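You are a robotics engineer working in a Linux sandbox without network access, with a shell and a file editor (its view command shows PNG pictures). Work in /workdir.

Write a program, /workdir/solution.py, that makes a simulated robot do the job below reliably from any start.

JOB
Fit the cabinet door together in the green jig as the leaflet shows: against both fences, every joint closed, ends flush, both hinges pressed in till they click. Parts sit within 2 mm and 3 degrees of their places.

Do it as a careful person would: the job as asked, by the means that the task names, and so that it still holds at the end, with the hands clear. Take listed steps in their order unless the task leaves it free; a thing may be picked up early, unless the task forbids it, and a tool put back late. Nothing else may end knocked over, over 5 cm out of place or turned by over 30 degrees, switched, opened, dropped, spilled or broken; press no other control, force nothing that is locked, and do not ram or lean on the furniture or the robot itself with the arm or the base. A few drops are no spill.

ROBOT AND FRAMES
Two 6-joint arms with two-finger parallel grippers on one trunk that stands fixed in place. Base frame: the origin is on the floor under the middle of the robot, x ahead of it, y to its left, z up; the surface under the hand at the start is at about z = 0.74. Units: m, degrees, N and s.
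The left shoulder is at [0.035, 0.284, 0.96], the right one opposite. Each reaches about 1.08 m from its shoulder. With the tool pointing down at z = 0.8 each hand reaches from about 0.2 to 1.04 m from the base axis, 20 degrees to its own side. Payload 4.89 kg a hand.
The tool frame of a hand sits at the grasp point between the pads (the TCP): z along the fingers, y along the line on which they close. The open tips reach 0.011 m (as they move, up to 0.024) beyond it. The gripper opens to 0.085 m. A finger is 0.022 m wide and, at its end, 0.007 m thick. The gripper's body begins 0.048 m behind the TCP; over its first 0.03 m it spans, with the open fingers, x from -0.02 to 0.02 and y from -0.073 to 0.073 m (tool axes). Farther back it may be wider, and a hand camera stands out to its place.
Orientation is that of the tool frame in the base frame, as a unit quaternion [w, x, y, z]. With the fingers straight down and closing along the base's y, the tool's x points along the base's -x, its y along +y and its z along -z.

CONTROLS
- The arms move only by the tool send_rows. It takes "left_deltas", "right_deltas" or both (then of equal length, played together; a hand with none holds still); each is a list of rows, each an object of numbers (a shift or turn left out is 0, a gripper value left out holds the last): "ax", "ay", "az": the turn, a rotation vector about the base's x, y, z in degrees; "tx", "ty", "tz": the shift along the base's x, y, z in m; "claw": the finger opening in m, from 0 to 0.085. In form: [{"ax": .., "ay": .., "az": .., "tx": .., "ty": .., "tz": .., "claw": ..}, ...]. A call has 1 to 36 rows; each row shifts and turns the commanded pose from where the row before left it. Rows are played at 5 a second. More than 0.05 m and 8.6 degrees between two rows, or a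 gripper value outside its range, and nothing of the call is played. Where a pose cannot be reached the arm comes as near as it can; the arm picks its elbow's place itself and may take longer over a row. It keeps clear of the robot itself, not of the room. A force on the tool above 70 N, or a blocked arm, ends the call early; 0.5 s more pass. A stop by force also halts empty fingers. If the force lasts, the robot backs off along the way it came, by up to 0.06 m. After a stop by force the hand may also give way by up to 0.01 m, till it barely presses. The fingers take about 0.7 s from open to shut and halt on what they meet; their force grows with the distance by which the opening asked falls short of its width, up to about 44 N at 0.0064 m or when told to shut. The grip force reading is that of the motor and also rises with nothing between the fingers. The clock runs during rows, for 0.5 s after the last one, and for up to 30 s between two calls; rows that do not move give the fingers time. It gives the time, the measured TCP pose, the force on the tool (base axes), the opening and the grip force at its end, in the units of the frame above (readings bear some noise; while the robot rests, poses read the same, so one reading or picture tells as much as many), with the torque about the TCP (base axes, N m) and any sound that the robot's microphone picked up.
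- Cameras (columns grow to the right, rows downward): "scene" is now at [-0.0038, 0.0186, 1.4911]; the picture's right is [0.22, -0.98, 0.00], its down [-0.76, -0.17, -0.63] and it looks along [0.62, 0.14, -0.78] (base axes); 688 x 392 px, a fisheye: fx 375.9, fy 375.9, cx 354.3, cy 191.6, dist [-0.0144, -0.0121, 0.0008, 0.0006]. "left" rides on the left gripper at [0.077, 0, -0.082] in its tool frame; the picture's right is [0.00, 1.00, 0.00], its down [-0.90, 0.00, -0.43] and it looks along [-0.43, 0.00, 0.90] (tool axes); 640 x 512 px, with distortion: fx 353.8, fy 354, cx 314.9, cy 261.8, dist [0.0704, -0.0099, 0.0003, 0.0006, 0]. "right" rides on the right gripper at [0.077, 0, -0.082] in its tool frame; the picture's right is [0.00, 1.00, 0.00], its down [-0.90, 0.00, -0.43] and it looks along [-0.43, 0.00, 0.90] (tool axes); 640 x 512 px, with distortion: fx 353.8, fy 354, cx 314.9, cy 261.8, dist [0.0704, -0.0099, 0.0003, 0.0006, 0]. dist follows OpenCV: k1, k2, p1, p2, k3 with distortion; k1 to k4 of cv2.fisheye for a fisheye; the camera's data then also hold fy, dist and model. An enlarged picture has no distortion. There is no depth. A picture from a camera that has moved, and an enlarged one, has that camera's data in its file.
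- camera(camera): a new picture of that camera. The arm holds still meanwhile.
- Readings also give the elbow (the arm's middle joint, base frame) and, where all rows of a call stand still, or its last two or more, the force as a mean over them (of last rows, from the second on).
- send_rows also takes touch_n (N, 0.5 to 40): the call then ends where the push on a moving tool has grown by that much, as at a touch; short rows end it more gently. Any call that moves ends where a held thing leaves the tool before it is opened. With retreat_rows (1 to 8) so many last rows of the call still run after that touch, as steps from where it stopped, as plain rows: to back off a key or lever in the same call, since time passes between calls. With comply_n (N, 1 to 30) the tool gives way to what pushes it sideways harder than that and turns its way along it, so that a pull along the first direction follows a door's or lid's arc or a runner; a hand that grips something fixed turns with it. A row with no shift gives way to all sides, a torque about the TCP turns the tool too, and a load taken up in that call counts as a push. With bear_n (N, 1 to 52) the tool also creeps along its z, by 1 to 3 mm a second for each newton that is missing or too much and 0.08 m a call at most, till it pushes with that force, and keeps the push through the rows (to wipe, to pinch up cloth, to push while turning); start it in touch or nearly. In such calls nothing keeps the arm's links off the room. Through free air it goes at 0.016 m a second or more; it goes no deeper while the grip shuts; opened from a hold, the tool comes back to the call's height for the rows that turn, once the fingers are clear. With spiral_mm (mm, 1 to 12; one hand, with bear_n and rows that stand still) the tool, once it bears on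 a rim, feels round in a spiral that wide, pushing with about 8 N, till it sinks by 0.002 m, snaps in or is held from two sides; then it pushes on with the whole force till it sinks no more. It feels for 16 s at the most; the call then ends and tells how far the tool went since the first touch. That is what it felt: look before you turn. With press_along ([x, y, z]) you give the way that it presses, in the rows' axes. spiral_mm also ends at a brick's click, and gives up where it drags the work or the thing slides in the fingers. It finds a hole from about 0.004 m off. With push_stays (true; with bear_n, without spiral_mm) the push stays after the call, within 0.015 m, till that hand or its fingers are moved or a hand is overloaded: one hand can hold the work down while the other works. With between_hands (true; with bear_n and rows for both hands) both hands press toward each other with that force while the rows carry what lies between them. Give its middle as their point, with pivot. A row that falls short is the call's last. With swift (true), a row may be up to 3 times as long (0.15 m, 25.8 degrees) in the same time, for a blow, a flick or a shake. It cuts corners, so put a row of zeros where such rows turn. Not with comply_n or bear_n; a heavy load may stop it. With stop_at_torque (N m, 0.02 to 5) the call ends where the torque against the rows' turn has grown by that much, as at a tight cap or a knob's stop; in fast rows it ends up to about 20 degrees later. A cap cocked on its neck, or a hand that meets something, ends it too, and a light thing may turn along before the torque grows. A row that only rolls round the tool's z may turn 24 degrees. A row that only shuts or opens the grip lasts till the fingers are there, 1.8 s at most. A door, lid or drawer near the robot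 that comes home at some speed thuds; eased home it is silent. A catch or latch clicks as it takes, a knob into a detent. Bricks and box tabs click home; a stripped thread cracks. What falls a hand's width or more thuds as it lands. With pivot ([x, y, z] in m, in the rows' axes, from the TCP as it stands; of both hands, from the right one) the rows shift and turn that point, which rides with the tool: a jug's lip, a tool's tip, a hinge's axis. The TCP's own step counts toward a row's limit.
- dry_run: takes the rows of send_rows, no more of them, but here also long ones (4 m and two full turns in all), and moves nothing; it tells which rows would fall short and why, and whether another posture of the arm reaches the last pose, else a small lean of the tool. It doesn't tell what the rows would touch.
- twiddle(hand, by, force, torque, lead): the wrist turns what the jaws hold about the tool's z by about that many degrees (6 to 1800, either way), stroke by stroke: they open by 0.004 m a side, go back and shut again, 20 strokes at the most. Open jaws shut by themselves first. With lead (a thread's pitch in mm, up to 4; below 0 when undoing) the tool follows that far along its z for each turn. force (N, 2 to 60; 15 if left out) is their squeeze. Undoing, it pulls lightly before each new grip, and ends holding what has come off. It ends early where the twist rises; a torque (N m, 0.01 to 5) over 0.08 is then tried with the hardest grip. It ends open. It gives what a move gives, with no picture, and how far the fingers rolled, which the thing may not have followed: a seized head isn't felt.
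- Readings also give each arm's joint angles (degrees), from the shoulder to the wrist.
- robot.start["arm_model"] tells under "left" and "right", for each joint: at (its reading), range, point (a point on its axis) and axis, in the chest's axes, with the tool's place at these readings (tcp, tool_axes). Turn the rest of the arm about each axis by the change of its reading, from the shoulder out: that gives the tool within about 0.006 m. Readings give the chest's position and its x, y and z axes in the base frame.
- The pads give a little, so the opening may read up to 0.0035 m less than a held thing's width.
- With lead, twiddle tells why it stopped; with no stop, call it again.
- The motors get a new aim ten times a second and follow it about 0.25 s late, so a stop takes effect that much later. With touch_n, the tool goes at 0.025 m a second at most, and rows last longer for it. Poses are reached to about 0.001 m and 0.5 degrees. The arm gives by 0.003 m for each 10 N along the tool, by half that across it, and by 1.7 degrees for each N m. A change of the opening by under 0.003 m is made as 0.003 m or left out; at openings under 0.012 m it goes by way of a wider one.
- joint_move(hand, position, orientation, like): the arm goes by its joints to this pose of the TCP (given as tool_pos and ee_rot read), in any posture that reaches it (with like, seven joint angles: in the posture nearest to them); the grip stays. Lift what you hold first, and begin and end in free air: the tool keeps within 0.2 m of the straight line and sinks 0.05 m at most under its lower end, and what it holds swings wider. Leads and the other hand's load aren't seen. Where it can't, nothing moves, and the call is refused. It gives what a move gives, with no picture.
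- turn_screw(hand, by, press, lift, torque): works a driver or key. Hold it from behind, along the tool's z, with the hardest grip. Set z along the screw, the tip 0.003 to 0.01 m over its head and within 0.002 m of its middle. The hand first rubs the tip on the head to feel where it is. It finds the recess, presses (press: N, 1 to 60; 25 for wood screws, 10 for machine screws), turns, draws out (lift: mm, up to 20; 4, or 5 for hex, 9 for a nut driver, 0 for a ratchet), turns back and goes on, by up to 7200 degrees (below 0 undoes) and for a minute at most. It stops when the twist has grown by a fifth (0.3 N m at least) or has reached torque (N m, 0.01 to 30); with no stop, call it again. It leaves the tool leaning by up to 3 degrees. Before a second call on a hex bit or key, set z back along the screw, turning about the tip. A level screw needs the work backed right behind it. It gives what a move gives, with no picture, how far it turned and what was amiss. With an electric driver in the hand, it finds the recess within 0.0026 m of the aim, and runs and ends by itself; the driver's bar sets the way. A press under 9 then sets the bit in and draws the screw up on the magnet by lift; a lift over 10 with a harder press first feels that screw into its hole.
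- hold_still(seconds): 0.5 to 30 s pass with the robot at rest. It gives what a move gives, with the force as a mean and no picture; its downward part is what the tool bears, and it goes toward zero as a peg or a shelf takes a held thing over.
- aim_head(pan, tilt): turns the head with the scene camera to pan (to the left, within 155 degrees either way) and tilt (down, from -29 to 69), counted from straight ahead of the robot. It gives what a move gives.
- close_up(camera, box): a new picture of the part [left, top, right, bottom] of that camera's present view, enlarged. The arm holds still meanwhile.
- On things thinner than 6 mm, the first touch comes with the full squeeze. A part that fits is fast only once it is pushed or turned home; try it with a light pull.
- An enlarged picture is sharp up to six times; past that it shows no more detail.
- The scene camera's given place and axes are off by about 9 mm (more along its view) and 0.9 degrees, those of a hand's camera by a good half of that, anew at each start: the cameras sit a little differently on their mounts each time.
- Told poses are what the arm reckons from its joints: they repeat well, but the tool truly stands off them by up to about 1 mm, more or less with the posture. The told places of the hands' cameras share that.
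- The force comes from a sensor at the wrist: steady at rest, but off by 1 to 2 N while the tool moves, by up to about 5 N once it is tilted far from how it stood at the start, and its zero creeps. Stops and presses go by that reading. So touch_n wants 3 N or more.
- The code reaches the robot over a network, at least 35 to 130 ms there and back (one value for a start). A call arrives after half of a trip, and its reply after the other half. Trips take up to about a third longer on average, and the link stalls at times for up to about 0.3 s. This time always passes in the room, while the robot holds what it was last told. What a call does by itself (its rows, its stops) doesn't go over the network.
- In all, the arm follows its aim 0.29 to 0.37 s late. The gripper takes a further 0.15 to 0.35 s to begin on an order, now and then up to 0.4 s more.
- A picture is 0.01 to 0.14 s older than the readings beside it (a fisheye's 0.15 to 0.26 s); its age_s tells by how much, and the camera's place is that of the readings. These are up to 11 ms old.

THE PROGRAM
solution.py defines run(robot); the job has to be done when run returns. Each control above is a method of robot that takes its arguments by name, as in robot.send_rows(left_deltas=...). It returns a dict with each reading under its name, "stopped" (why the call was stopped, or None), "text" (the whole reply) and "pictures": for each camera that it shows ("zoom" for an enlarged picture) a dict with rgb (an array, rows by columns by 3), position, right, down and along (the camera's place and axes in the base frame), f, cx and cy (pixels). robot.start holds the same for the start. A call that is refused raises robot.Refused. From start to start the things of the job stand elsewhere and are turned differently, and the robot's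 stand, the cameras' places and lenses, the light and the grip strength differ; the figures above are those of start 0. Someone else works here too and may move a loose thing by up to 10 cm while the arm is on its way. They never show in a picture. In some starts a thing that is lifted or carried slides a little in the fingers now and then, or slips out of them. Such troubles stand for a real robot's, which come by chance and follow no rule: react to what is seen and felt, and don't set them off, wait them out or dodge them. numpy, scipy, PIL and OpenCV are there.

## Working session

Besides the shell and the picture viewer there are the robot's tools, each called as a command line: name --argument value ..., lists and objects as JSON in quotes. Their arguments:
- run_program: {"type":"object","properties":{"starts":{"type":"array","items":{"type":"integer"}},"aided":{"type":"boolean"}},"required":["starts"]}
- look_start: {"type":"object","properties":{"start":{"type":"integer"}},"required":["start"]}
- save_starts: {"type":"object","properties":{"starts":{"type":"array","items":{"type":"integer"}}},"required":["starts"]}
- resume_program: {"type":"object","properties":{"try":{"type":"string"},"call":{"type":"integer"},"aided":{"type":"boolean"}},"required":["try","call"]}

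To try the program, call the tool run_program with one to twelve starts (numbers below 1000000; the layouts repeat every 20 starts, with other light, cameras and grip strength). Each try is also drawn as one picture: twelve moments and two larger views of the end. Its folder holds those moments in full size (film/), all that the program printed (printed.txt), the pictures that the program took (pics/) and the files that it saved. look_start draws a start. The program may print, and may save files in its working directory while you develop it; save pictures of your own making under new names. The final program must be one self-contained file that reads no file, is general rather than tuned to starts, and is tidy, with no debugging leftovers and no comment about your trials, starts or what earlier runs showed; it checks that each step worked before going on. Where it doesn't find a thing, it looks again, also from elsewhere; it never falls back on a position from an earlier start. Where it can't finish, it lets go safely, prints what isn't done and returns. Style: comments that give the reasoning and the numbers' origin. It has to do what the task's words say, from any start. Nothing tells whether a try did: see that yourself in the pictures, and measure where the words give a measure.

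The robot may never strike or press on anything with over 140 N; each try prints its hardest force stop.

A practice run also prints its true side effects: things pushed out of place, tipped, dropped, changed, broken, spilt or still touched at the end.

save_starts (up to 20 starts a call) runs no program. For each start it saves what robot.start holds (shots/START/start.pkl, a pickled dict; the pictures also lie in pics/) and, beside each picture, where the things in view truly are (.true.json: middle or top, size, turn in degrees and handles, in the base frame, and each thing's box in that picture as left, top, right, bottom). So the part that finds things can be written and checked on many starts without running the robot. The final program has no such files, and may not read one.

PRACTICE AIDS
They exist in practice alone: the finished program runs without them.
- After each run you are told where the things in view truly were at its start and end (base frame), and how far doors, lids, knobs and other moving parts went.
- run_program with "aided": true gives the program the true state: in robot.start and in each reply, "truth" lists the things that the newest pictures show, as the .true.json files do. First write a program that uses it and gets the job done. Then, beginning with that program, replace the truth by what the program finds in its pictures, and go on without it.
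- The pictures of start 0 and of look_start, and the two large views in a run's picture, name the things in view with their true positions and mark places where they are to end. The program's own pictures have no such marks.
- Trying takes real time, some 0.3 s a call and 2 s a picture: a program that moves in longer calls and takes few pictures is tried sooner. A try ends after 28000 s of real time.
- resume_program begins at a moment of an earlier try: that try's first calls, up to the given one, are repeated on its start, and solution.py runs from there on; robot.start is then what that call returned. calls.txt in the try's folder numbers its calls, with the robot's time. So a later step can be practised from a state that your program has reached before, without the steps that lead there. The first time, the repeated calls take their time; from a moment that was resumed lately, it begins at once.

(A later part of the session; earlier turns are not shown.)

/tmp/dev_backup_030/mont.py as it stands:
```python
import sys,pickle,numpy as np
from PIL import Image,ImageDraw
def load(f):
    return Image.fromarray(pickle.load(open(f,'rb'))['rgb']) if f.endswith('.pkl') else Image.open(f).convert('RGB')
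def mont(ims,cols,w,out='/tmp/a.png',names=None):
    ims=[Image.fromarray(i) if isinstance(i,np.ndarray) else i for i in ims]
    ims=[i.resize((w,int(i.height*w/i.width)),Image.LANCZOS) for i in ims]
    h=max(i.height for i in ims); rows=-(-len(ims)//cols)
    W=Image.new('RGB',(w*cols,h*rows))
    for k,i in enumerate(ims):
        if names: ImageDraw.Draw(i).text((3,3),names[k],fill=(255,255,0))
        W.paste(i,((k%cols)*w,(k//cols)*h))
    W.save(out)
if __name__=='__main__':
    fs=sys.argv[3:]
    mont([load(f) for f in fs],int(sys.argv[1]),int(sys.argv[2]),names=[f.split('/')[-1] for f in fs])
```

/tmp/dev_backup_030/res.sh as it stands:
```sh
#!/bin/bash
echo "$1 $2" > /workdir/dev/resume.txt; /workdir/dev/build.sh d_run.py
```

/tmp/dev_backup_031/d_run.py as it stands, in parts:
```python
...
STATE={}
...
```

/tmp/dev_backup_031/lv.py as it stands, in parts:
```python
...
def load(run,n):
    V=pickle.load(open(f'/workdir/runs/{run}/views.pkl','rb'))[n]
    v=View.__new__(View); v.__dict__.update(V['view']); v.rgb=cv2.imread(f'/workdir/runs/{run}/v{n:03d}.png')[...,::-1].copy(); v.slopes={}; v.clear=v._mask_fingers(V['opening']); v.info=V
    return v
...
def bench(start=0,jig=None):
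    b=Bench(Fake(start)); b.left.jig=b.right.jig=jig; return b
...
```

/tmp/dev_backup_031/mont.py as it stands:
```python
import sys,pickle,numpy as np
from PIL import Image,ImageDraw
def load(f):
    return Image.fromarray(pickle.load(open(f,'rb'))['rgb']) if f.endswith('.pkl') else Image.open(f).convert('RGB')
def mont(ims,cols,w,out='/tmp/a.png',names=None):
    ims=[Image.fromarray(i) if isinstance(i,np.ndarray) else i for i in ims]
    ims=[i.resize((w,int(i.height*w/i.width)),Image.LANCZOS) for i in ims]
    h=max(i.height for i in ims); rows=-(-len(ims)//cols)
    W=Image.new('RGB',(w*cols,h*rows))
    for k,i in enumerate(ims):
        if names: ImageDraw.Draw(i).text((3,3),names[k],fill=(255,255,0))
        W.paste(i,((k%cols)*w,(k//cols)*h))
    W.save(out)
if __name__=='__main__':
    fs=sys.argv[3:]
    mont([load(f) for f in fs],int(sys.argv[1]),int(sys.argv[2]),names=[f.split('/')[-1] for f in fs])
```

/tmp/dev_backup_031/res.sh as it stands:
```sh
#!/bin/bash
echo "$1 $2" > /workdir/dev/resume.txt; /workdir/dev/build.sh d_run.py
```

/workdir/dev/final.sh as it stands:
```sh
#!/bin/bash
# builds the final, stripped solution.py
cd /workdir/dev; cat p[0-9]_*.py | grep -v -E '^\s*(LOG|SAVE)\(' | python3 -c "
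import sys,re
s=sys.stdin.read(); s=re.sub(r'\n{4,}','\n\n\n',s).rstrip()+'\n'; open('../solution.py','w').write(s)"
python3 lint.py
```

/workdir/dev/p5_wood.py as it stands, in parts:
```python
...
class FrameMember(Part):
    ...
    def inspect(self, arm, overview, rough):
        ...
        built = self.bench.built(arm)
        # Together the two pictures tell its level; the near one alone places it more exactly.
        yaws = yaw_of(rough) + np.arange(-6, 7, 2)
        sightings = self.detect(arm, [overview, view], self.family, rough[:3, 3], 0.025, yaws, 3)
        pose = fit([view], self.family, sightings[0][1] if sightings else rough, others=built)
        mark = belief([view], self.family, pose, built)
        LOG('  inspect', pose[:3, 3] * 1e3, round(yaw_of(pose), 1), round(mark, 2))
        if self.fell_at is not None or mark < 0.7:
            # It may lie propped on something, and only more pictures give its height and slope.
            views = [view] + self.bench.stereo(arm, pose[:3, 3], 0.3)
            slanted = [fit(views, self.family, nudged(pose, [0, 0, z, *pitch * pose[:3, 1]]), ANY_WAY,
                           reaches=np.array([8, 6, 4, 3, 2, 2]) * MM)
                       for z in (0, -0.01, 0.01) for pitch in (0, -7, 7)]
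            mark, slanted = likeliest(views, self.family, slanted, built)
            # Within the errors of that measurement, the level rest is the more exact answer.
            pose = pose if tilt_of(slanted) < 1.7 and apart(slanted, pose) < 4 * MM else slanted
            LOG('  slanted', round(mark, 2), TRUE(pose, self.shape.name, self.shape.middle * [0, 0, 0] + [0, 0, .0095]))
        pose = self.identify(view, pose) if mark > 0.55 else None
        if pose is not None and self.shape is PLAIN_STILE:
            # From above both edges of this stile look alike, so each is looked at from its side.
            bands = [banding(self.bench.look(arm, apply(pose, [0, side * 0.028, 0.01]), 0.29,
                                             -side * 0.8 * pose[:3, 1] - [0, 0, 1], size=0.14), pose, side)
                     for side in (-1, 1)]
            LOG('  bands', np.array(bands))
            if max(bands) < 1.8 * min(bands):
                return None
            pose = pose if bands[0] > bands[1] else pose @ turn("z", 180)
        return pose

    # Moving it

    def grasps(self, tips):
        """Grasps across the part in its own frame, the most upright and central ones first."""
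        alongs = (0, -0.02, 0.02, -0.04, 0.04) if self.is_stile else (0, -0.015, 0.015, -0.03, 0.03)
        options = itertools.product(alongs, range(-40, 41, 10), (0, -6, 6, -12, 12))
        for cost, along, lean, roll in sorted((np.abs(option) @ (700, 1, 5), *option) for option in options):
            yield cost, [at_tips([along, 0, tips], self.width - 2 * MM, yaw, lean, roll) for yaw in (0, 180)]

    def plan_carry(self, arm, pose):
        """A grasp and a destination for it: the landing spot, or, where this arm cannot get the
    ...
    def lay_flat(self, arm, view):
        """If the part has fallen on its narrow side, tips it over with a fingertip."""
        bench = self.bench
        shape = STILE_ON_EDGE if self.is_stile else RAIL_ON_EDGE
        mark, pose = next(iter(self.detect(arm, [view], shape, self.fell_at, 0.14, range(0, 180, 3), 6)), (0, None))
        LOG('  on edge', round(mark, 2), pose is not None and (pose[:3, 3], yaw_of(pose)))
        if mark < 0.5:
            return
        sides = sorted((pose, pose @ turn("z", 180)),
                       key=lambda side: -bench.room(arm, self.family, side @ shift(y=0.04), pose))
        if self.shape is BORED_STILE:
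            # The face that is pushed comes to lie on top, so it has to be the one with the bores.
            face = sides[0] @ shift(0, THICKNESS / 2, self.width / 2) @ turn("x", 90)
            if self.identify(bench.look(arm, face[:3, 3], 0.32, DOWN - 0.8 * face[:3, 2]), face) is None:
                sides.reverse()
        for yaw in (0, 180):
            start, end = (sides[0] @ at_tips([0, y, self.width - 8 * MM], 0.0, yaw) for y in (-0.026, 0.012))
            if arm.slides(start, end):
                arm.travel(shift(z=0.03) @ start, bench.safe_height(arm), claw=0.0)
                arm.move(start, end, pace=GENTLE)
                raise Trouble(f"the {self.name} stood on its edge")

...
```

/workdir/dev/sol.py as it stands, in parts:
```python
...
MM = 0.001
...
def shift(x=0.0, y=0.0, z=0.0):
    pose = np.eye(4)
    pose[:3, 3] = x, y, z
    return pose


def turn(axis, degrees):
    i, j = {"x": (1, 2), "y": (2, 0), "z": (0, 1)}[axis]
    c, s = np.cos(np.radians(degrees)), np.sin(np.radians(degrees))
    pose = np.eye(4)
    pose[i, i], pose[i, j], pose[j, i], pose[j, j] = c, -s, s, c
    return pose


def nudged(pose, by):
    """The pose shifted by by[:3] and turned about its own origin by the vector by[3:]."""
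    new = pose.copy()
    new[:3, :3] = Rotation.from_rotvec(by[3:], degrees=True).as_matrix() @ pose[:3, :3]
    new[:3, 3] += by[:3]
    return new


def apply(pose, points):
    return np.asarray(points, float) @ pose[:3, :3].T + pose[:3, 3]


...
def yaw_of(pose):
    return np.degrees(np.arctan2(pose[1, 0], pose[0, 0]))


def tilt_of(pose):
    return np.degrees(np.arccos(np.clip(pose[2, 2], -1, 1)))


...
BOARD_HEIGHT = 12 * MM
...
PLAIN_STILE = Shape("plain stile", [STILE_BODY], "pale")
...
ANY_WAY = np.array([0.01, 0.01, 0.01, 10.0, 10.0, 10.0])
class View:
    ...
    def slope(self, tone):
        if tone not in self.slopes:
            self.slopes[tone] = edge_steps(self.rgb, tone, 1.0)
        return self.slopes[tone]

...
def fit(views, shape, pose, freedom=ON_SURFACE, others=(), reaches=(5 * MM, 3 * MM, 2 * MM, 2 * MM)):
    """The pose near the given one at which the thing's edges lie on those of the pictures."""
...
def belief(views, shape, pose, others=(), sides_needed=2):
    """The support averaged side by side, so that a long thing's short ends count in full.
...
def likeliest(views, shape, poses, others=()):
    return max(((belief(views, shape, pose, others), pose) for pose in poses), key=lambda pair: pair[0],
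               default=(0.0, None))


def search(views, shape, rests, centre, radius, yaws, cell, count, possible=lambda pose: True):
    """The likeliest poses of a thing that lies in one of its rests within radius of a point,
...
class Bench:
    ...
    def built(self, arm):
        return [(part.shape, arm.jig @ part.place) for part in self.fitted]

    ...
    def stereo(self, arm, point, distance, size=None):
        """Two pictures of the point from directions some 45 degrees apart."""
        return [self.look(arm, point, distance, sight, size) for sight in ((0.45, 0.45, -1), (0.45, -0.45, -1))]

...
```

```bash
cd /workdir/dev; head -70 ../runs/041_start4/log.txt | cut -c1-200; ls ../runs/041_start4/*.pkl | head -30
```

```text
[5 6s]   pads 0.96
[7 9s]   pads 0.96
[9 12s]   pads 0.96
[11 15s]   pads 0.96
[13 17s]   pads 0.96
[15 20s]   pads 0.97
[17 23s]   pads 0.96
[19 26s]   pads 0.96
[25 40s]   pads 0.96
[27 43s]   pads 0.97
[29 46s]   pads 0.96
[31 48s]   pads 0.96
[33 51s]   pads 0.97
[35 54s]   pads 0.96
[37 57s]   pads 0.97
[39 59s]   pads 0.97
[42 66s] left [625.19 149.95 752.27] -0.04 [ 3.93  1.97 -0.57]
[42 66s] right [624.96 149.72 751.67] 0.0 [2.56 0.42 1.44]
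[42 66s] -- bored stile
[45 71s]   seen [0.97 0.96]
[45 71s]   bores [0.04 0.9 ]
[45 71s]   bores [0.01 0.01]
[47 74s]   inspect [645.05 388.91 740.27] 175.5 0.97
[47 74s]   bores [0.03 0.91]
[47 74s] bored stile left miss [-67.14 237.51 -12.  ] 85.54 at [645.05 388.91 749.77] yaw -4.5 tilt 0.0 err [ 0.05 -0.09  0.77] true yaw -4.0 tilt 0
[47 74s]   plan 0 False
[49 77s]   last look [0.43 0.12 0.  ] 0.93
[53 84s]   took 0.056 [-1.5 -0.2  6.2] [-0.18  0.07  0.53]
[55 90s] INJECTED roll 62
[56 91s] TROUBLE a part slipped out of the fingers
[56 91s] -- bored stile
[60 98s]   seen [0.82 0.58 0.53 0.27]
[60 98s]   bores [0.   0.01]
[60 98s]   bores [0.17 0.03]
[62 101s]   inspect [669.82 500.   740.27] 1.0 0.97
[66 106s]   slanted 0.96 at [669.82 500.   749.77] yaw 1.0 tilt 0.0 err [ 26.82 121.   -18.23] true yaw 1.0 tilt 90
[66 106s]   bores [0.01 0.01]
[68 109s]   inspect [590.13 348.83 752.27] 1.3 0.53
[72 114s]   slanted 0.27 at [586.99 351.3  778.91] yaw 1.2 tilt 18.7 err [-56.01 -27.7   10.91] true yaw 1.0 tilt 90
[72 114s]   on edge 0.95 (array([0.64, 0.38, 0.74]), np.float64(1.2201254819032383))
[74 119s]   bores [0.01 0.04]
[76 125s] TROUBLE the bored stile stood on its edge
[76 125s] -- bored stile
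[81 133s]   seen [0.8  0.58]
[81 133s]   bores [0.01 0.  ]
[81 133s]   bores [0.01 0.02]
[83 136s]   inspect [669.68 500.05 740.27] -179.0 0.97
[87 141s]   slanted 0.96 at [669.68 500.05 749.77] yaw -179.0 tilt 0.0 err [ 25.68 143.05 -12.23] true yaw 0.0 tilt 30
[87 141s]   bores [0.01 0.01]
[89 144s]   inspect [583.86 358.38 740.27] -1.3 0.43
[93 149s]   slanted 0.38 at [580.52 358.29 749.34] yaw 0.1 tilt 2.9 err [-63.48   1.29 -12.66] true yaw 0.0 tilt 30
[93 149s]   on edge 0.49 (array([0.66, 0.38, 0.74]), np.float64(-0.007651612379726233))
[95 152s]   seen [0.96 0.45]
[95 152s]   bores [0.01 0.01]
[97 155s]   inspect [669.67 500.21 740.27] 1.0 0.97
[101 160s]   slanted 0.96 at [669.67 500.21 749.77] yaw 1.0 tilt 0.0 err [ 25.67 143.21 -12.23] true yaw 0.0 tilt 30
[101 160s]   bores [0.01 0.01]
[101 160s]   on edge 0.45 (array([0.68, 0.48, 0.74]), np.float64(1.067783313459798))
[103 164s]   seen [0.54]
[103 164s]   bores [0.03 0.02]
[105 167s]   inspect [584.92 357.24 752.27] -179.9 0.39
[109 172s]   slanted 0.34 at [581.01 354.87 756.39] yaw -180.0 tilt 7.6 err [-62.99  -2.13  -5.61] true yaw 0.0 tilt 30
[111 176s]   seen [0.46]
[115 184s]   seen [0.38 0.27 0.24 0.19]
[117 187s]   seen [0.41 0.35 0.32 0.19]
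[120 193s]   seen [0.7  0.63 0.45]
[120 193s]   bores [0.01 0.01]
[120 193s]   bores [0.04 0.03]
[122 196s]   inspect [669.97 500.13 740.27] 1.0 0.97
[126 201s]   slanted 0.96 at [669.97 500.13 749.77] yaw 1.0 tilt 0.0 err [ 25.97 143.13 -12.23] true yaw 0.0 tilt 30
../runs/041_start4/start.pkl
../runs/041_start4/state_136.pkl
../runs/041_start4/state_195.pkl
../runs/041_start4/state_254.pkl
../runs/041_start4/state_313.pkl
../runs/041_start4/state_372.pkl
../runs/041_start4/state_417.pkl
../runs/041_start4/state_42.pkl
../runs/041_start4/state_430.pkl
../runs/041_start4/state_433.pkl
../runs/041_start4/state_451.pkl
../runs/041_start4/state_472.pkl
../runs/041_start4/state_487.pkl
../runs/041_start4/state_490.pkl
../runs/041_start4/state_503.pkl
../runs/041_start4/state_525.pkl
../runs/041_start4/state_539.pkl
../runs/041_start4/state_552.pkl
../runs/041_start4/state_555.pkl
../runs/041_start4/state_56.pkl
../runs/041_start4/state_567.pkl
../runs/041_start4/state_591.pkl
../runs/041_start4/state_605.pkl
../runs/041_start4/state_618.pkl
../runs/041_start4/state_621.pkl
../runs/041_start4/state_626.pkl
../runs/041_start4/state_76.pkl
../runs/041_start4/views.pkl
```

```bash
cd /workdir/dev; cat ls.py lv.py; grep -n "def stereo" -A16 p4_bench.py; python3 mont.py 2 640 ../runs/041_start4/v081.png ../runs/041_start4/v089.png ../runs/041_start4/v091.png ../runs/041_start4/v093.png
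```

```text
import pickle,sol,lv
from lv import *
class Up(pickle.Unpickler):
    def persistent_load(s,p): return None if p=='robot' else getattr(sol,p)
def state(run,n): return Up(open(f'/workdir/runs/{run}/state_{n}.pkl','rb')).load()
import pickle,cv2,numpy as np,sol
from sol import *
sol.LOG=lambda *a: print(*a)
np.set_printoptions(precision=2,suppress=True,linewidth=170)
def load(run,n):
    V=pickle.load(open(f'/workdir/runs/{run}/views.pkl','rb'))[n]
    v=View.__new__(View); v.__dict__.update(V['view']); v.rgb=cv2.imread(f'/workdir/runs/{run}/v{n:03d}.png')[...,::-1].copy(); v.slopes={}; v.clear=v._mask_fingers(V['opening']); v.info=V
    return v
class Fake:
    def __init__(s,start=0): s.start=pickle.load(open(f'/workdir/shots/{start}/start.pkl','rb'))
def bench(start=0,jig=None):
    b=Bench(Fake(start)); b.left.jig=b.right.jig=jig; return b
def draw(v,items,scale=1):
    im=cv2.resize(v.rgb,None,fx=scale,fy=scale)[...,::-1].copy()
    for k,(shape,pose) in enumerate(items):
        for p in v.project(v.outline(shape,pose)[0]): cv2.circle(im,tuple(int(x) for x in (p+.5)*scale),1,[(0,255,0),(0,0,255),(255,0,0),(0,255,255)][k%4],-1)
    return im
def hinge_truth(v,near):
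    t=min((t for t in v.info['truth'] if t['name']=='press-in hinge'),key=lambda t:norm(np.array(t['centre'])-near))
    return shift(*t['centre'])@turn('z',t['yaw'])@turn('x',t['tilt'])@shift(0,-.0015,-.03)
def grid(ims,cols,w=520):
    ims=[cv2.resize(i,(w,w*4//5),interpolation=cv2.INTER_AREA) for i in ims]; ims+=[ims[0]*0]*(-len(ims)%cols)
    cv2.imwrite('/tmp/a.png',np.vstack([np.hstack(ims[i:i+cols]) for i in range(0,len(ims),cols)]))
sol.TRUE=lambda *a: ''
108:    def stereo(self, arm, point, distance, size=None):
109-        """Two pictures of the point from directions some 45 degrees apart."""
110-        return [self.look(arm, point, distance, sight, size) for sight in ((0.45, 0.45, -1), (0.45, -0.45, -1))]
111-
112-    def overviews(self, spots, distance):
113-        """Pictures from high above: first of the given spots (in the jig's frame), where the
114-        thing is likely to be, then of the whole bench top."""
115-        everywhere = [(x, y) for y in (0.0, -0.25, 0.25, -0.48, 0.48) for x in (-0.08, 0.13)]
116-        for x, y in list(spots) + everywhere:
117-            point = apply(self.left.jig, [x, y, 0])
118-            arm = self.nearest_arm(point)
119-            with contextlib.suppress(OutOfSight):
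120-                yield arm, point, self.look(arm, point, distance, yaw=0)
121-
122-    def find_jig(self):
123-        """Finds the jig, and calibrates each hand's camera on its pads."""
124-        jig = None
```

View /tmp/a.png

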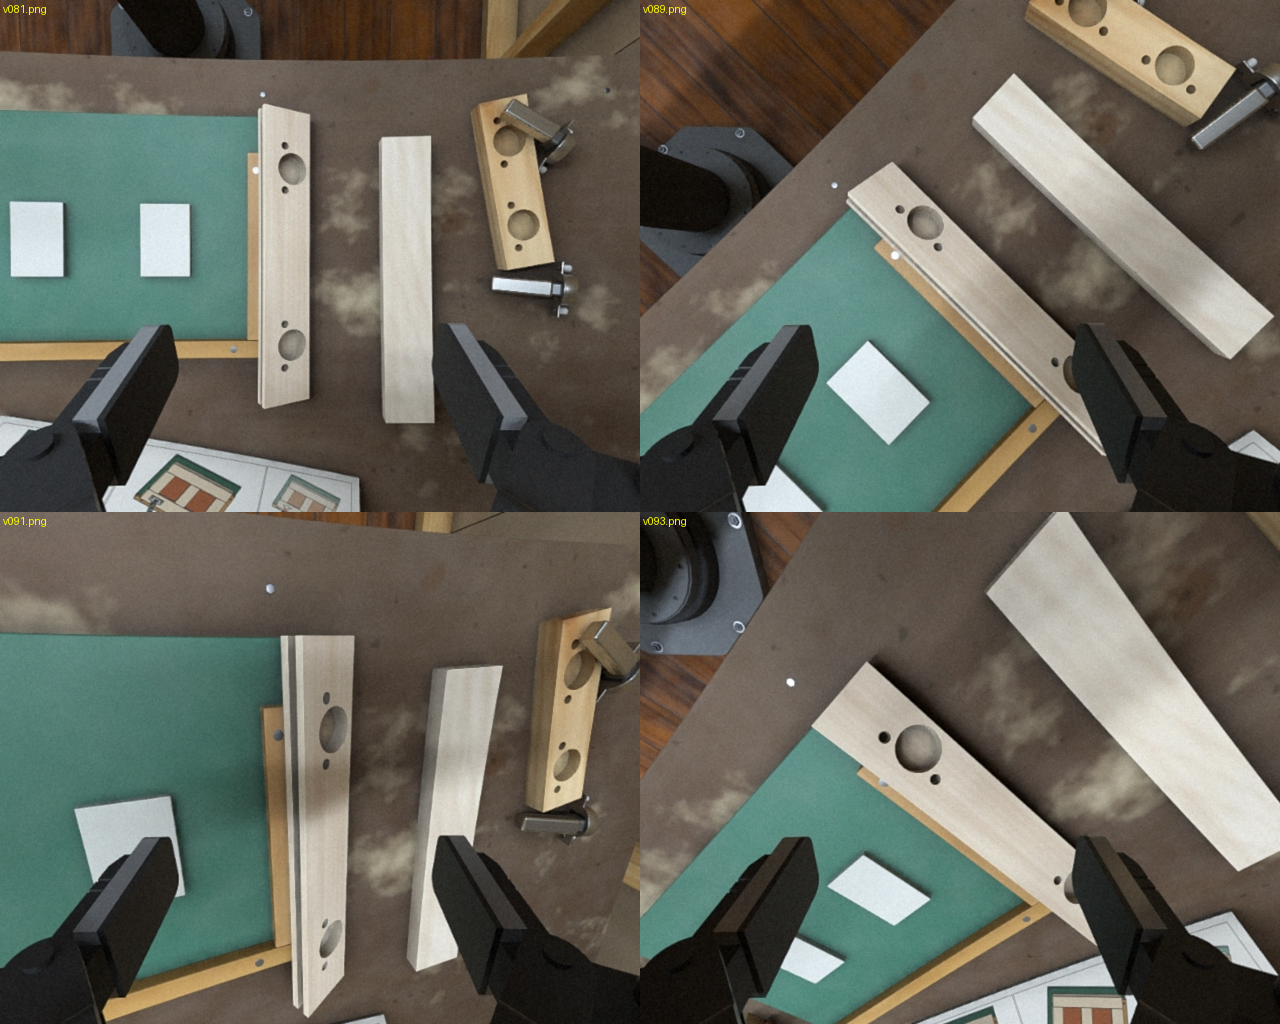

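```bash
cd /workdir/dev; cat sol.py | head -5; cat > t13.py <<'E'
from lv import *
import time
run='041_start4'
ov=load(run,81); views=[load(run,n) for n in (89,91,93)]
jig=ov.info['jig']; table=jig[2,3]-BOARD_HEIGHT
pose=shift(.58386,.35838,.74027)@turn('z',-1.3)
print([t for t in views[0].info['truth'] if 'stile' in t['name']])
t=time.time()
rests=[shift(z=table+.012)@turn('x',r) for r in (-25,25)]
c=search([ov]+views,PLAIN_STILE,rests,pose[:3,3],.08,yaw_of(pose)+np.arange(-2,3,2),3*MM,3)
for p in c:
    q=fit(views,PLAIN_STILE,p,ANY_WAY,reaches=np.array([8,6,4,3,2,2])*MM)
    print(p[:3,3]*1e3,apply(q,[0,0,.0095])*1e3,tilt_of(q),belief(views,PLAIN_STILE,q))
print(time.time()-t)
E
python3 t13.py
```

```text
"""Fits the cabinet door together in the green jig, in the order of the leaflet.

Every part is located by fitting its known outline to the hand cameras' pictures. It is carried
to a spot just short of its place, set down, and slid home while it lies flat, because the
tongues have only half a millimetre of play in their grooves. Each step is measured afterwards
[{'name': 'bored stile', 'centre': [0.644, 0.357, 0.762], 'size': [0.33, 0.056, 0.019], 'yaw': 0.0, 'tilt': 30, 'foot_top_z': [0.74, 0.784]}, {'name': 'plain stile', 'centre': [0.67, 0.5, 0.749], 'size': [0.33, 0.056, 0.019], 'yaw': 1.0, 'tilt': 0, 'foot_top_z': [0.74, 0.759]}]
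[643.86 352.38 752.27] [644.21 356.98 760.63] 23.173626508124713 0.7469342990013559
[589.86 352.38 752.27] [585.37 357.   760.5 ] 23.1453411240414 0.4392406237725367
[646.86 361.38 752.27] [644.24 355.04 757.17] 6.466024381134882 0.5384340469785769
0.3801441192626953
```

```bash
cd /workdir/dev; cat >> t13.py <<'E'
for r in (15,20,25,30,35):
  rests=[shift(z=table+.028*np.sin(np.radians(r)))@turn('x',s*r) for s in (-1,1)]
  c=search([ov]+views,PLAIN_STILE,rests,pose[:3,3],.08,yaw_of(pose)+np.arange(-2,3,2),3*MM,2)
  for p in c:
    q=fit(views,PLAIN_STILE,p,ANY_WAY,reaches=np.array([8,6,4,3,2,2])*MM)
    print(r,p[:3,3]*1e3,apply(q,[0,0,.0095])*1e3,tilt_of(q),belief(views,PLAIN_STILE,q))
    q=fit([ov]+views,PLAIN_STILE,p,ANY_WAY,reaches=np.array([8,6,4,3,2,2])*MM)
    print('  ',apply(q,[0,0,.0095])*1e3,tilt_of(q),belief(views,PLAIN_STILE,q))
E
python3 t13.py; sed -n 1,140p p1_geometry.py
```

```text
[{'name': 'bored stile', 'centre': [0.644, 0.357, 0.762], 'size': [0.33, 0.056, 0.019], 'yaw': 0.0, 'tilt': 30, 'foot_top_z': [0.74, 0.784]}, {'name': 'plain stile', 'centre': [0.67, 0.5, 0.749], 'size': [0.33, 0.056, 0.019], 'yaw': 1.0, 'tilt': 0, 'foot_top_z': [0.74, 0.759]}]
[643.86 352.38 752.27] [644.21 356.98 760.63] 23.173626508124713 0.7469342990013559
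[589.86 352.38 752.27] [585.37 357.   760.5 ] 23.1453411240414 0.4392406237725367
[646.86 361.38 752.27] [644.24 355.04 757.17] 6.466024381134882 0.5384340469785769
0.36866164207458496
15 [643.86 352.38 747.51] [644.23 355.02 757.16] 6.637273221995818 0.540060306569695
   [644.24 354.98 757.23] 6.551759874334483 0.5386698547255448
15 [589.86 352.38 747.51] [587.28 355.01 757.18] 6.70864508612081 0.3333183072180457
   [588.32 354.97 757.25] 6.5943432044373305 0.32314683151619616
20 [643.86 352.38 749.84] [644.21 356.98 760.62] 23.164143609674262 0.746536406579387
   [644.21 357.02 760.61] 23.213776740651944 0.7471090057635384
20 [589.86 352.38 749.84] [585.39 357.   760.5 ] 23.1346009986796 0.4396019955640098
   [588.99 357.03 760.44] 23.19646057025509 0.4130931530496167
25 [643.86 352.38 752.1 ] [644.21 356.98 760.63] 23.17363306018753 0.7469082185707825
   [644.21 357.02 760.61] 23.22098190212889 0.7471433457959977
25 [589.86 352.38 752.1 ] [585.38 357.   760.5 ] 23.144509667004574 0.439292527488914
   [585.58 357.03 760.44] 23.215443107942964 0.43966886561180996
30 [643.86 349.38 754.27] [644.21 356.97 760.63] 23.18552328003777 0.7463231440026886
   [644.21 357.02 760.62] 23.23398427901093 0.7470888451687934
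30 [589.86 349.38 754.27] [585.36 357.   760.5 ] 23.15619239467881 0.4390507039267682
   [585.6  357.03 760.44] 23.225391712565592 0.43888502128530205
35 [643.86 349.38 756.33] [644.21 356.97 760.64] 23.193151204435733 0.7465347170541963
   [644.21 357.02 760.62] 23.241909157667344 0.7470238212280358
35 [583.86 349.38 756.33] [581.68 356.99 760.49] 23.175801491030757 0.441170867027923
   [583.66 357.03 760.42] 23.220025190983534 0.43382914247333143
"""Fits the cabinet door together in the green jig, in the order of the leaflet.

Every part is located by fitting its known outline to the hand cameras' pictures. It is carried
to a spot just short of its place, set down, and slid home while it lies flat, because the
tongues have only half a millimetre of play in their grooves. Each step is measured afterwards
and repeated from wherever the part then is.

Units are metres, degrees and newtons. A pose is a 4 x 4 matrix in the base frame.
"""
import contextlib
import functools
import itertools

import cv2
import numpy as np
from numpy.linalg import inv, norm
from scipy import ndimage
from scipy.optimize import least_squares
from scipy.spatial import KDTree
from scipy.spatial.transform import Rotation

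MM = 0.001


class Trouble(Exception):
    """A step did not come out as planned; whoever catches this looks again or gives up."""


class OutOfSight(Trouble):
    """The arm cannot bring its camera to a place."""


class Missing(Trouble):
    def __init__(self, name):
        super().__init__(f"the {name} is nowhere to be seen")


class Dropped(Trouble):
    def __init__(self, tool):
        super().__init__("a part slipped out of the fingers")
        self.point = tool[:3, 3]


# ---------------------------------------------------------------------------------------------
# Poses
# ---------------------------------------------------------------------------------------------

def shift(x=0.0, y=0.0, z=0.0):
    pose = np.eye(4)
    pose[:3, 3] = x, y, z
    return pose


def turn(axis, degrees):
    i, j = {"x": (1, 2), "y": (2, 0), "z": (0, 1)}[axis]
    c, s = np.cos(np.radians(degrees)), np.sin(np.radians(degrees))
    pose = np.eye(4)
    pose[i, i], pose[i, j], pose[j, i], pose[j, j] = c, -s, s, c
    return pose


def nudged(pose, by):
    """The pose shifted by by[:3] and turned about its own origin by the vector by[3:]."""
    new = pose.copy()
    new[:3, :3] = Rotation.from_rotvec(by[3:], degrees=True).as_matrix() @ pose[:3, :3]
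    new[:3, 3] += by[:3]
    return new


def apply(pose, points):
    return np.asarray(points, float) @ pose[:3, :3].T + pose[:3, 3]


def unit(vectors):
    return vectors / (norm(vectors, axis=-1, keepdims=True) + 1e-12)


def dot(a, b):
    return (a * b).sum(-1)


def yaw_of(pose):
    return np.degrees(np.arctan2(pose[1, 0], pose[0, 0]))


def tilt_of(pose):
    return np.degrees(np.arccos(np.clip(pose[2, 2], -1, 1)))


def turn_between(a, b):
    """The rotation vector, in base axes, that turns pose a into pose b."""
    return Rotation.from_matrix(b[:3, :3] @ a[:3, :3].T).as_rotvec(degrees=True)


def change(a, b):
    """The shift and the turn by which pose a is nudged into pose b."""
    return np.r_[b[:3, 3] - a[:3, 3], turn_between(a, b)]


def apart(a, b):
    return norm(a[:3, 3] - b[:3, 3])


# ---------------------------------------------------------------------------------------------
# The things of the job. Sizes were measured on rectified close-ups and by touch.
# ---------------------------------------------------------------------------------------------

def rectangle(x0, x1, y0, y1):
    return np.array([[x0, y0], [x1, y0], [x1, y1], [x0, y1]], float)


def circle(x, y, radius, sides=16):
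    angles = (np.arange(sides) + 0.5) * 2 * np.pi / sides
    return np.c_[x + radius * np.cos(angles), y + radius * np.sin(angles)]


class Shape:
    """A thing made of convex prisms (outline, bottom, top; in mm), with points along its edges.

    `tone` names the picture channel in which the thing is brighter than its surroundings.
    Of a `flat` thing the edges of the upper faces are used, of any other its silhouette.
    """

    def __init__(self, name, prisms, tone, flat=True, holes=(), spacing=4.0):
        self.name, self.tone, self.flat = name, tone, flat
        self.solids, rows = [], []
        up = np.array([0.0, 0.0, 1.0])

        def add(start, end, face_a, face_b):
            count = max(1, round(norm(end - start) / spacing))
            for along in (np.arange(count) + 0.5) / count:
                rows.append([(start + along * (end - start)) * MM, unit(end - start), face_a, face_b])

        for outline, bottom, top in list(prisms) + [(hole[::-1], None, z) for hole, z in holes]:
            corners = np.c_[outline, np.zeros(len(outline))]
            nexts = np.roll(corners, -1, axis=0)
            sides = np.cross(unit(nexts - corners), up)
            for k, (start, end) in enumerate(zip(corners, nexts)):
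                add(start + top * up, end + top * up, up, sides[k])
                if not flat:
```

```bash
cd /workdir/dev; cp -r /workdir/dev /tmp/dev_backup_041 2>/dev/null; python3 - <<'E'
s=open('p5_wood.py').read()
old=s[s.index('            # It may lie propped on something, and only more'):s.index("            # Within the errors of that measurement")]
new='''            mark, slanted = self.fit_propped(arm, view, pose)
'''
s=s.replace(old,new)
s=s.replace('''    # Moving it

    def grasps(self, tips):''','''    def fit_propped(self, arm, view, pose):
        """Belief and pose of a part that may rest on something: more pictures give its height and slope."""
        views = [view] + self.bench.stereo(arm, pose[:3, 3], 0.3)

        def best_of(guesses):
            fits = [fit(views, self.family, guess, ANY_WAY, reaches=np.array([8, 6, 4, 3, 2, 2]) * MM)
                    for guess in guesses]
            return likeliest(views, self.family, fits, self.bench.built(arm))

        mark, pitched = best_of([nudged(pose, [0, 0, z, *pitch * pose[:3, 1]])
                                 for z in (0, -0.01, 0.01) for pitch in (0, -7, 7)])
        if mark > 0.6:
            return mark, pitched
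        # With one long edge up on a fence or on the door, it is rolled by some 25 degrees.
        rests = [shift(z=arm.jig[2, 3] + z) @ turn("x", roll) for z in (0, 0.01) for roll in (-25, 25)]
        return best_of([pitched] + search(views, self.family, rests, pose[:3, 3], 0.08, [yaw_of(pose)], 3 * MM, 2))

    # Moving it

    def grasps(self, tips):''')
s=s.replace('''        if mark < 0.5:
            return
        sides = sorted''','''        if mark < 0.65:
            return
        sides = sorted''')
open('p5_wood.py','w').write(s)
E
grep -n "on edge" ../runs/04*/log.txt ../runs/03*/log.txt | cut -c1-120; ./res.sh 041_start4 76; cat > hook.py <<'E'
STATE['steps'][:]=STATE['steps'][:1]
E
```

```text
../runs/041_start4/log.txt:40:[72 114s]   on edge 0.95 (array([0.64, 0.38, 0.74]), np.float64(1.2201254819032383))
../runs/041_start4/log.txt:52:[93 149s]   on edge 0.49 (array([0.66, 0.38, 0.74]), np.float64(-0.007651612379726233))
../runs/041_start4/log.txt:58:[101 160s]   on edge 0.45 (array([0.68, 0.48, 0.74]), np.float64(1.067783313459798))
../runs/041_start4/log.txt:74:[132 209s]   on edge 0.55 (array([0.56, 0.38, 0.74]), np.float64(0.1345506100026054))
../runs/041_start4/log.txt:86:[153 244s]   on edge 0.49 (array([0.66, 0.38, 0.74]), np.float64(-0.0021167417744764314))
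../runs/041_start4/log.txt:92:[161 256s]   on edge 0.35 (array([0.64, 0.37, 0.74]), np.float64(0.015931687466114865))
../runs/041_start4/log.txt:108:[191 302s]   on edge 0.53 (array([0.65, 0.38, 0.74]), np.float64(0.03157803347818515))
../runs/041_start4/log.txt:120:[212 336s]   on edge 0.49 (array([0.66, 0.38, 0.74]), np.float64(-0.015236935607474045))
../runs/041_start4/log.txt:126:[220 348s]   on edge 0.37 (array([0.64, 0.37, 0.74]), np.float64(0.07673154208552575))
../runs/041_start4/log.txt:142:[250 394s]   on edge 0.59 (array([0.57, 0.38, 0.74]), np.float64(0.2033307883857896))
../runs/041_start4/log.txt:154:[271 430s]   on edge 0.47 (array([0.66, 0.38, 0.74]), np.float64(0.024661069102651586))
../runs/041_start4/log.txt:160:[279 441s]   on edge 0.36 (array([0.64, 0.37, 0.74]), np.float64(0.030328305144377482))
../runs/041_start4/log.txt:176:[309 487s]   on edge 0.54 (array([0.57, 0.38, 0.74]), np.float64(0.2585037902216272))
../runs/041_start4/log.txt:188:[330 523s]   on edge 0.46 (array([0.66, 0.38, 0.74]), np.float64(-0.005453491399226565))
../runs/041_start4/log.txt:194:[338 534s]   on edge 0.34 (array([0.64, 0.37, 0.74]), np.float64(0.043920646122973965))
../runs/041_start4/log.txt:210:[368 581s]   on edge 0.53 (array([0.65, 0.38, 0.74]), np.float64(0.03360061231139834))
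../runs/041_start4/log.txt:222:[389 616s]   on edge 0.49 (array([0.66, 0.38, 0.74]), np.float64(-0.0002675602481828445))
../runs/041_start4/log.txt:228:[397 627s]   on edge 0.34 (array([0.64, 0.37, 0.74]), np.float64(0.09368953375554646))
```

resume_program --try "041_start4" --call 76 --aided true

```text
start 4: the program ran to its end; ended at 202 s after 46 calls; force stops 0; side effects: none; picture: runs/042_start4/film.png
truly, at the start (base frame, m): bored stile middle [0.645, 0.389, 0.749], turned -4.0 degrees; plain stile middle [0.67, 0.5, 0.749], turned 1.0 degrees; end rail middle [0.556, -0.141, 0.749], turned -128.0 degrees; middle rail middle [0.514, -0.346, 0.749], turned -1.0 degrees; end rail middle [0.632, -0.353, 0.749], turned -133.0 degrees; door panel middle [0.674, -0.139, 0.801], turned 0.0 degrees; door panel middle [0.744, -0.146, 0.801], turned 0.0 degrees; press-in hinge middle [0.501, 0.637, 0.759], turned -33.0 degrees; press-in hinge middle [0.677, 0.643, 0.749], turned -5.0 degrees; panel holder middle [0.709, -0.142, 0.757], turned -95.0 degrees; hinge holder middle [0.559, 0.62, 0.751], turned 11.0 degrees
truly, at the end (base frame, m): bored stile middle [0.712, 0.15, 0.761], turned -90.0 degrees; plain stile middle [0.67, 0.5, 0.749], turned 1.0 degrees; end rail middle [0.556, -0.141, 0.749], turned -128.0 degrees; middle rail middle [0.514, -0.346, 0.749], turned -1.0 degrees; end rail middle [0.632, -0.353, 0.749], turned -133.0 degrees; door panel middle [0.674, -0.139, 0.801], turned 0.0 degrees; door panel middle [0.744, -0.146, 0.801], turned 0.0 degrees; press-in hinge middle [0.501, 0.637, 0.759], turned -33.0 degrees; press-in hinge middle [0.677, 0.643, 0.749], turned -5.0 degrees; hinge holder middle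 [0.559, 0.62, 0.751], turned 11.0 degrees; panel holder middle [0.709, -0.142, 0.757], turned -95.0 degrees
```

```bash
cd /workdir/dev; cut -c1-180 ../runs/042_start4/log.txt | head -50; rm -f hook.py only.txt; ./final.sh; wc -l ../solution.py; sed -n 140,270p p1_geometry.py
```

```text
[76 125s] -- bored stile
[79 130s]   seen [0.82 0.56]
[79 130s]   bores [0.01 0.01]
[79 130s]   bores [0.01 0.01]
[81 133s]   inspect [669.82 500.11 740.27] 1.0 0.97
[85 138s]   slanted 0.96 at [669.82 500.11 749.77] yaw 1.0 tilt 0.0 err [ 25.82 143.11 -12.23] true yaw 0.0 tilt 30
[85 138s]   bores [0.01 0.01]
[87 141s]   inspect [590.06 356.96 752.27] -0.1 0.82
[91 146s]   slanted 0.77 at [644.   356.81 760.75] yaw -0.0 tilt 23.2 err [ 0.   -0.19 -1.25] true yaw 0.0 tilt 30
[91 146s]   bores [0.63 0.04]
[91 146s] bored stile left miss [-68.18 201.67  -0.25] 88.66 at [644.   356.81 760.75] yaw -0.0 tilt 23.2 err [ 0.   -0.19 -1.25] true yaw 0.0 tilt 30
[91 146s]   plan 0 False
[93 150s]   last look [0.41 0.46 0.  ] 0.72
[97 157s]   took 0.0571 [-0.3  0.7  3. ] [-0.11  0.2  -0.49]
[97 157s]   level 0.046
[99 164s] at [699.19 137.01 783.87] yaw -89.8 tilt 0.3 err [-0.81  0.01 -1.13] true yaw -90.0 tilt 6
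[102 169s]   down [0.64 0.49 0.8 ]
[104 172s] -- bored stile
[107 176s]   confirm 0.95
[107 176s] bored stile left miss [-10.96 -10.82   0.  ] 0.21 at [701.23 139.08 761.77] yaw -89.8 tilt 0.0 err [0.23 0.08 0.77] true yaw -90.0 tilt 0
[110 182s]   took 0.056 [-0.3  0.4  1. ] [ 0.27 -0.18  0.24]
[113 186s]   sideways -0.8 [-0.9 -1.6  4. ]
[114 188s]   ahead -0.1 -0.9 [-1.8 -0.3  0.7]
[116 191s] -- bored stile
[119 195s]   confirm 0.95
[119 195s] bored stile left miss [0. 0. 0.] -0.0 at [712.39 150.71 761.77] yaw -90.0 tilt 0.0 err [0.39 0.71 0.77] true yaw -90.0 tilt 0
[119 195s] DONE
[121 198s] -- bored stile
2140 lines; debug words: ['open(', 'open(', 'open(', 'open(']
UNUSED __init__ {'self'}
UNUSED table {'self'}
UNUSED let_go {'self'}
never used: {'run'}
2140 ../solution.py
                if not flat:
                    add(start + bottom * up, end + bottom * up, -up, sides[k])
                    add(start + bottom * up, start + top * up, sides[k - 1], sides[k])
            if bottom is not None:
                self.solids.append((np.vstack([sides, up, -up]),
                                    np.r_[dot(sides, corners), top, -bottom] * MM))
        self.points, self.tangents, self.face_a, self.face_b = np.array(rows).transpose(1, 0, 2)
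        self.skeleton = np.vstack([self.points] + [np.c_[outline, np.full(len(outline), z)] * MM
                                                   for outline, *heights in prisms for z in heights])
        self.radius = norm(self.points, axis=1).max()
        self.size = np.ptp(self.points, axis=0)
        self.middle = self.points.min(0) + self.size / 2

    def distance(self, pose, points):
        """How far the points lie outside the thing; negative inside."""
        local = apply(inv(pose), points)
        return np.min([(local @ normals.T - offsets).max(1) for normals, offsets in self.solids], 0)

    def hides(self, pose, points, eye, margin):
        """Which points the thing, grown by the margin, covers as seen from the eye."""
        local = apply(inv(pose), points)
        sight = apply(inv(pose), eye) - local
        hidden = np.zeros(len(local), bool)
        for normals, offsets in self.solids:
            rate = sight @ normals.T + 1e-12
            crossing = (offsets + margin - local @ normals.T) / rate
            hidden |= (np.where(rate < 0, crossing, 0).max(1).clip(0)
                       < np.where(rate > 0, crossing, 1).min(1).clip(None, 1))
        return hidden

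    def edges(self, pose, eye, others=()):
        """Points, directions and outward directions of the edges that show from the eye."""
        sight = apply(inv(pose), eye) - self.points
        sees_a, sees_b = dot(sight, self.face_a) > 0, dot(sight, self.face_b) > 0
        use = sees_a if self.flat else sees_a != sees_b
        outward = self.face_b if self.flat else self.face_a + self.face_b
        points = apply(pose, self.points[use])
        free = ~self.hides(pose, points, eye, -0.1 * MM)
        for shape, other_pose in others:
            free &= ~shape.hides(other_pose, points, eye, 2 * MM)
        axes = pose[:3, :3].T
        return points[free], self.tangents[use][free] @ axes, outward[use][free] @ axes


# The jig's frame lies on the green board between the two white pads: x points to the long
# fence (115 mm away), y to the short one (165 mm away).
TABLE_GUESS = 0.74  # from the task; replaced by a touch on the board
BOARD_HEIGHT = 12 * MM
PAD_HEIGHT = 6.4 * MM
PADS = Shape("pads", [(rectangle(-42, 42, y - 28, y + 28), 0, 6.4) for y in (-70, 70)], "pale")
FENCES = Shape("fences", [(rectangle(115, 135, -185, 185), 0, 12),
                          (rectangle(-99, 115, 165, 185), 0, 12)], "pale")
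BOARD = Shape("board", [(rectangle(-145, 135, -185, 185), -12, 0)], "pale", spacing=100)
TABLE = Shape("table", [(rectangle(-900, 900, -900, 900), -99, -12)], "pale", spacing=100)

# Stiles and rails: the origin is in the middle of the underside, x runs along the length, and
# the (only) groove faces -y. Grooves are 10 mm deep and span the heights 6 to 13 mm; tenons
# stand out by 9 mm and are cut back wherever a groove runs out.
THICKNESS = 19 * MM
STILE_BODY = (rectangle(-165, 165, -28, 28), 0, 19)
RAIL_BODY = (rectangle(-59, 59, -25, 25), 0, 19)
BORES = [(circle(x, 6, 17.8, 24), 19) for x in (-100, 100)]
BORED_STILE = Shape("bored stile", [STILE_BODY], "pale", holes=BORES)
PLAIN_STILE = Shape("plain stile", [STILE_BODY], "pale")
END_RAIL = Shape("end rail", [RAIL_BODY, (rectangle(-68, 68, -15, 25), 6.5, 12.5)], "pale",
                 spacing=3)
MIDDLE_RAIL = Shape("middle rail", [RAIL_BODY, (rectangle(-68, 68, -15, 15), 6.5, 12.5)], "pale",
                    spacing=3)
STILE_ON_EDGE = Shape("stile on edge", [(rectangle(-165, 165, -9.5, 9.5), 0, 56)], "pale", flat=False)
RAIL_ON_EDGE = Shape("rail on edge", [(rectangle(-59, 59, -9.5, 9.5), 0, 50), (rectangle(-68, 68, -3, 3), 10, 40)],
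                     "pale", flat=False)

# A panel has the same kind of frame. In the rack it stands on a long edge, 8 mm over the table.
PANEL_BODY = (rectangle(-67, 67, -53, 53), 0, 6)
PANEL = Shape("panel", [PANEL_BODY], "red", flat=False)
PANEL_MARGIN = Shape("what shows of a panel between the tenons", [(rectangle(-66.5, -61.5, -53, 53), 0, 6)],
                     "red", spacing=0.5)
IN_RACK = shift(z=61 * MM) @ turn("x", 90)
RACK = Shape("rack", [(rectangle(-50, 50, -60, 60), 0, 34)], "pale")
HOLDER = Shape("hinge holder", [(rectangle(-95, 95, -26, 26), 0, 22)], "pale")

# A hinge: the origin is the middle of the cup at the flange's underside, z runs up the arm,
# and the arm stands on the +y side.
HINGE_ARM = np.array([[-7.5, 6], [7.5, 6], [8.7, 7.2], [8.7, 19.8],
                      [7.5, 21], [-7.5, 21], [-8.7, 19.8], [-8.7, 7.2]])
HINGE = Shape("hinge", [(HINGE_ARM, 12, 71), (rectangle(-7, 7, -1, 13), 1.5, 14),
                        (rectangle(-32, 32, -17.1, 3.7), 0, 1.5), (circle(0, 0, 17.8), -11.2, 1.5),
                        (circle(-24.5, -9.5, 4.1, 8), -10.5, 0), (circle(24.5, -9.5, 4.1, 8), -10.5, 0)],
              "metal", flat=False, spacing=3)
FLANGE = Shape("flange with its screws", [(rectangle(-32, 32, -17.1, 3.7), 0, 1.2), (circle(0, 0, 18.2, 24), 0, 1.5),
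                                          (circle(-24.5, -9.5, 3.7), 0, 1.8), (circle(24.5, -9.5, 3.7), 0, 1.8),
                                          (HINGE_ARM, 2, 71)], "metal", spacing=1.5)
SEAT = Shape("bore with its dowel holes", [], "pale",
             holes=[(circle(0, 0, 17.8, 48), 0), (circle(-24.5, -9.5, 4.35, 24), 0), (circle(24.5, -9.5, 4.35, 24), 0)])
CUP_DEPTH = 11.5 * MM
ARM_AXIS = 13.5 * MM


def tip_reach(opening):
    """How far the fingertips stand beyond the TCP: they swing on links 57 mm long."""
    return 24 * MM - 57.15 * MM + np.sqrt((57.15 * MM) ** 2 - (opening / 2 - 5.5 * MM) ** 2)


@functools.lru_cache(maxsize=None)
def fingers(opening):
    """Both fingers in the tool frame: thin tip, backed pad and knuckle."""
    gap, tip = opening / 2 / MM, tip_reach(opening) / MM
    prisms = []
    for side in (-1, 1):
        for half_width, inner, outer, start, end in ((11, 0, 6.5, 38, 0), (8, 0, 13, 40, 6),
                                                     (16, -2, 33, 60, 38)):
            y0, y1 = sorted((side * (gap + inner), side * (gap + outer)))
            prisms.append((rectangle(-half_width, half_width, y0, y1), tip - start, tip - end))
    return Shape("fingers", prisms, "metal", flat=False, spacing=8)


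# The rest of the hand in the tool frame: linkage, body, camera and the box opposite to it.
PALM = Shape("palm", [(rectangle(-20, 20, -73, 73), -92, -52), (circle(0, 0, 42), -200, -92),
                      (rectangle(38, 100, -18, 18), -120, -80), (rectangle(-57, -30, -18, 18), -122, -80)],
             "metal", flat=False, spacing=20)
```

```bash
cd /workdir; awk '/^# (Moving|The arm|Arms|One arm)/{f=1} f' solution.py | head -5; grep -n "^# [A-Z]" solution.py | head -40
```

```text
# Moving
# ---------------------------------------------------------------------------------------------

OPEN, DRAG_OPENING = 0.085, 0.05
DOWN = np.array([0.0, 0.0, -1.0])
45:# Poses
105:# The things of the job. Sizes were measured on rectified close-ups and by touch.
184:# The jig's frame lies on the green board between the two white pads: x points to the long
195:# Stiles and rails: the origin is in the middle of the underside, x runs along the length, and
212:# A panel has the same kind of frame. In the rack it stands on a long edge, 8 mm over the table.
221:# A hinge: the origin is the middle of the cup at the flange's underside, z runs up the arm,
256:# The rest of the hand in the tool frame: linkage, body, camera and the box opposite to it.
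263:# Seeing
266:# The step in each tone that counts as half an edge: a few times the cameras' grain.
269:# How freely a fit may move a pose (m along and degrees about the base's axes).
654:# Moving
662:# Metres and degrees a row; the controller takes 0.05 m and 8.6 degrees at most.
912:# The bench: both arms, the jig, and what is known to lie where
1192:# Stiles and rails
1468:# Panels
1804:# Hinges
2081:# The job
```

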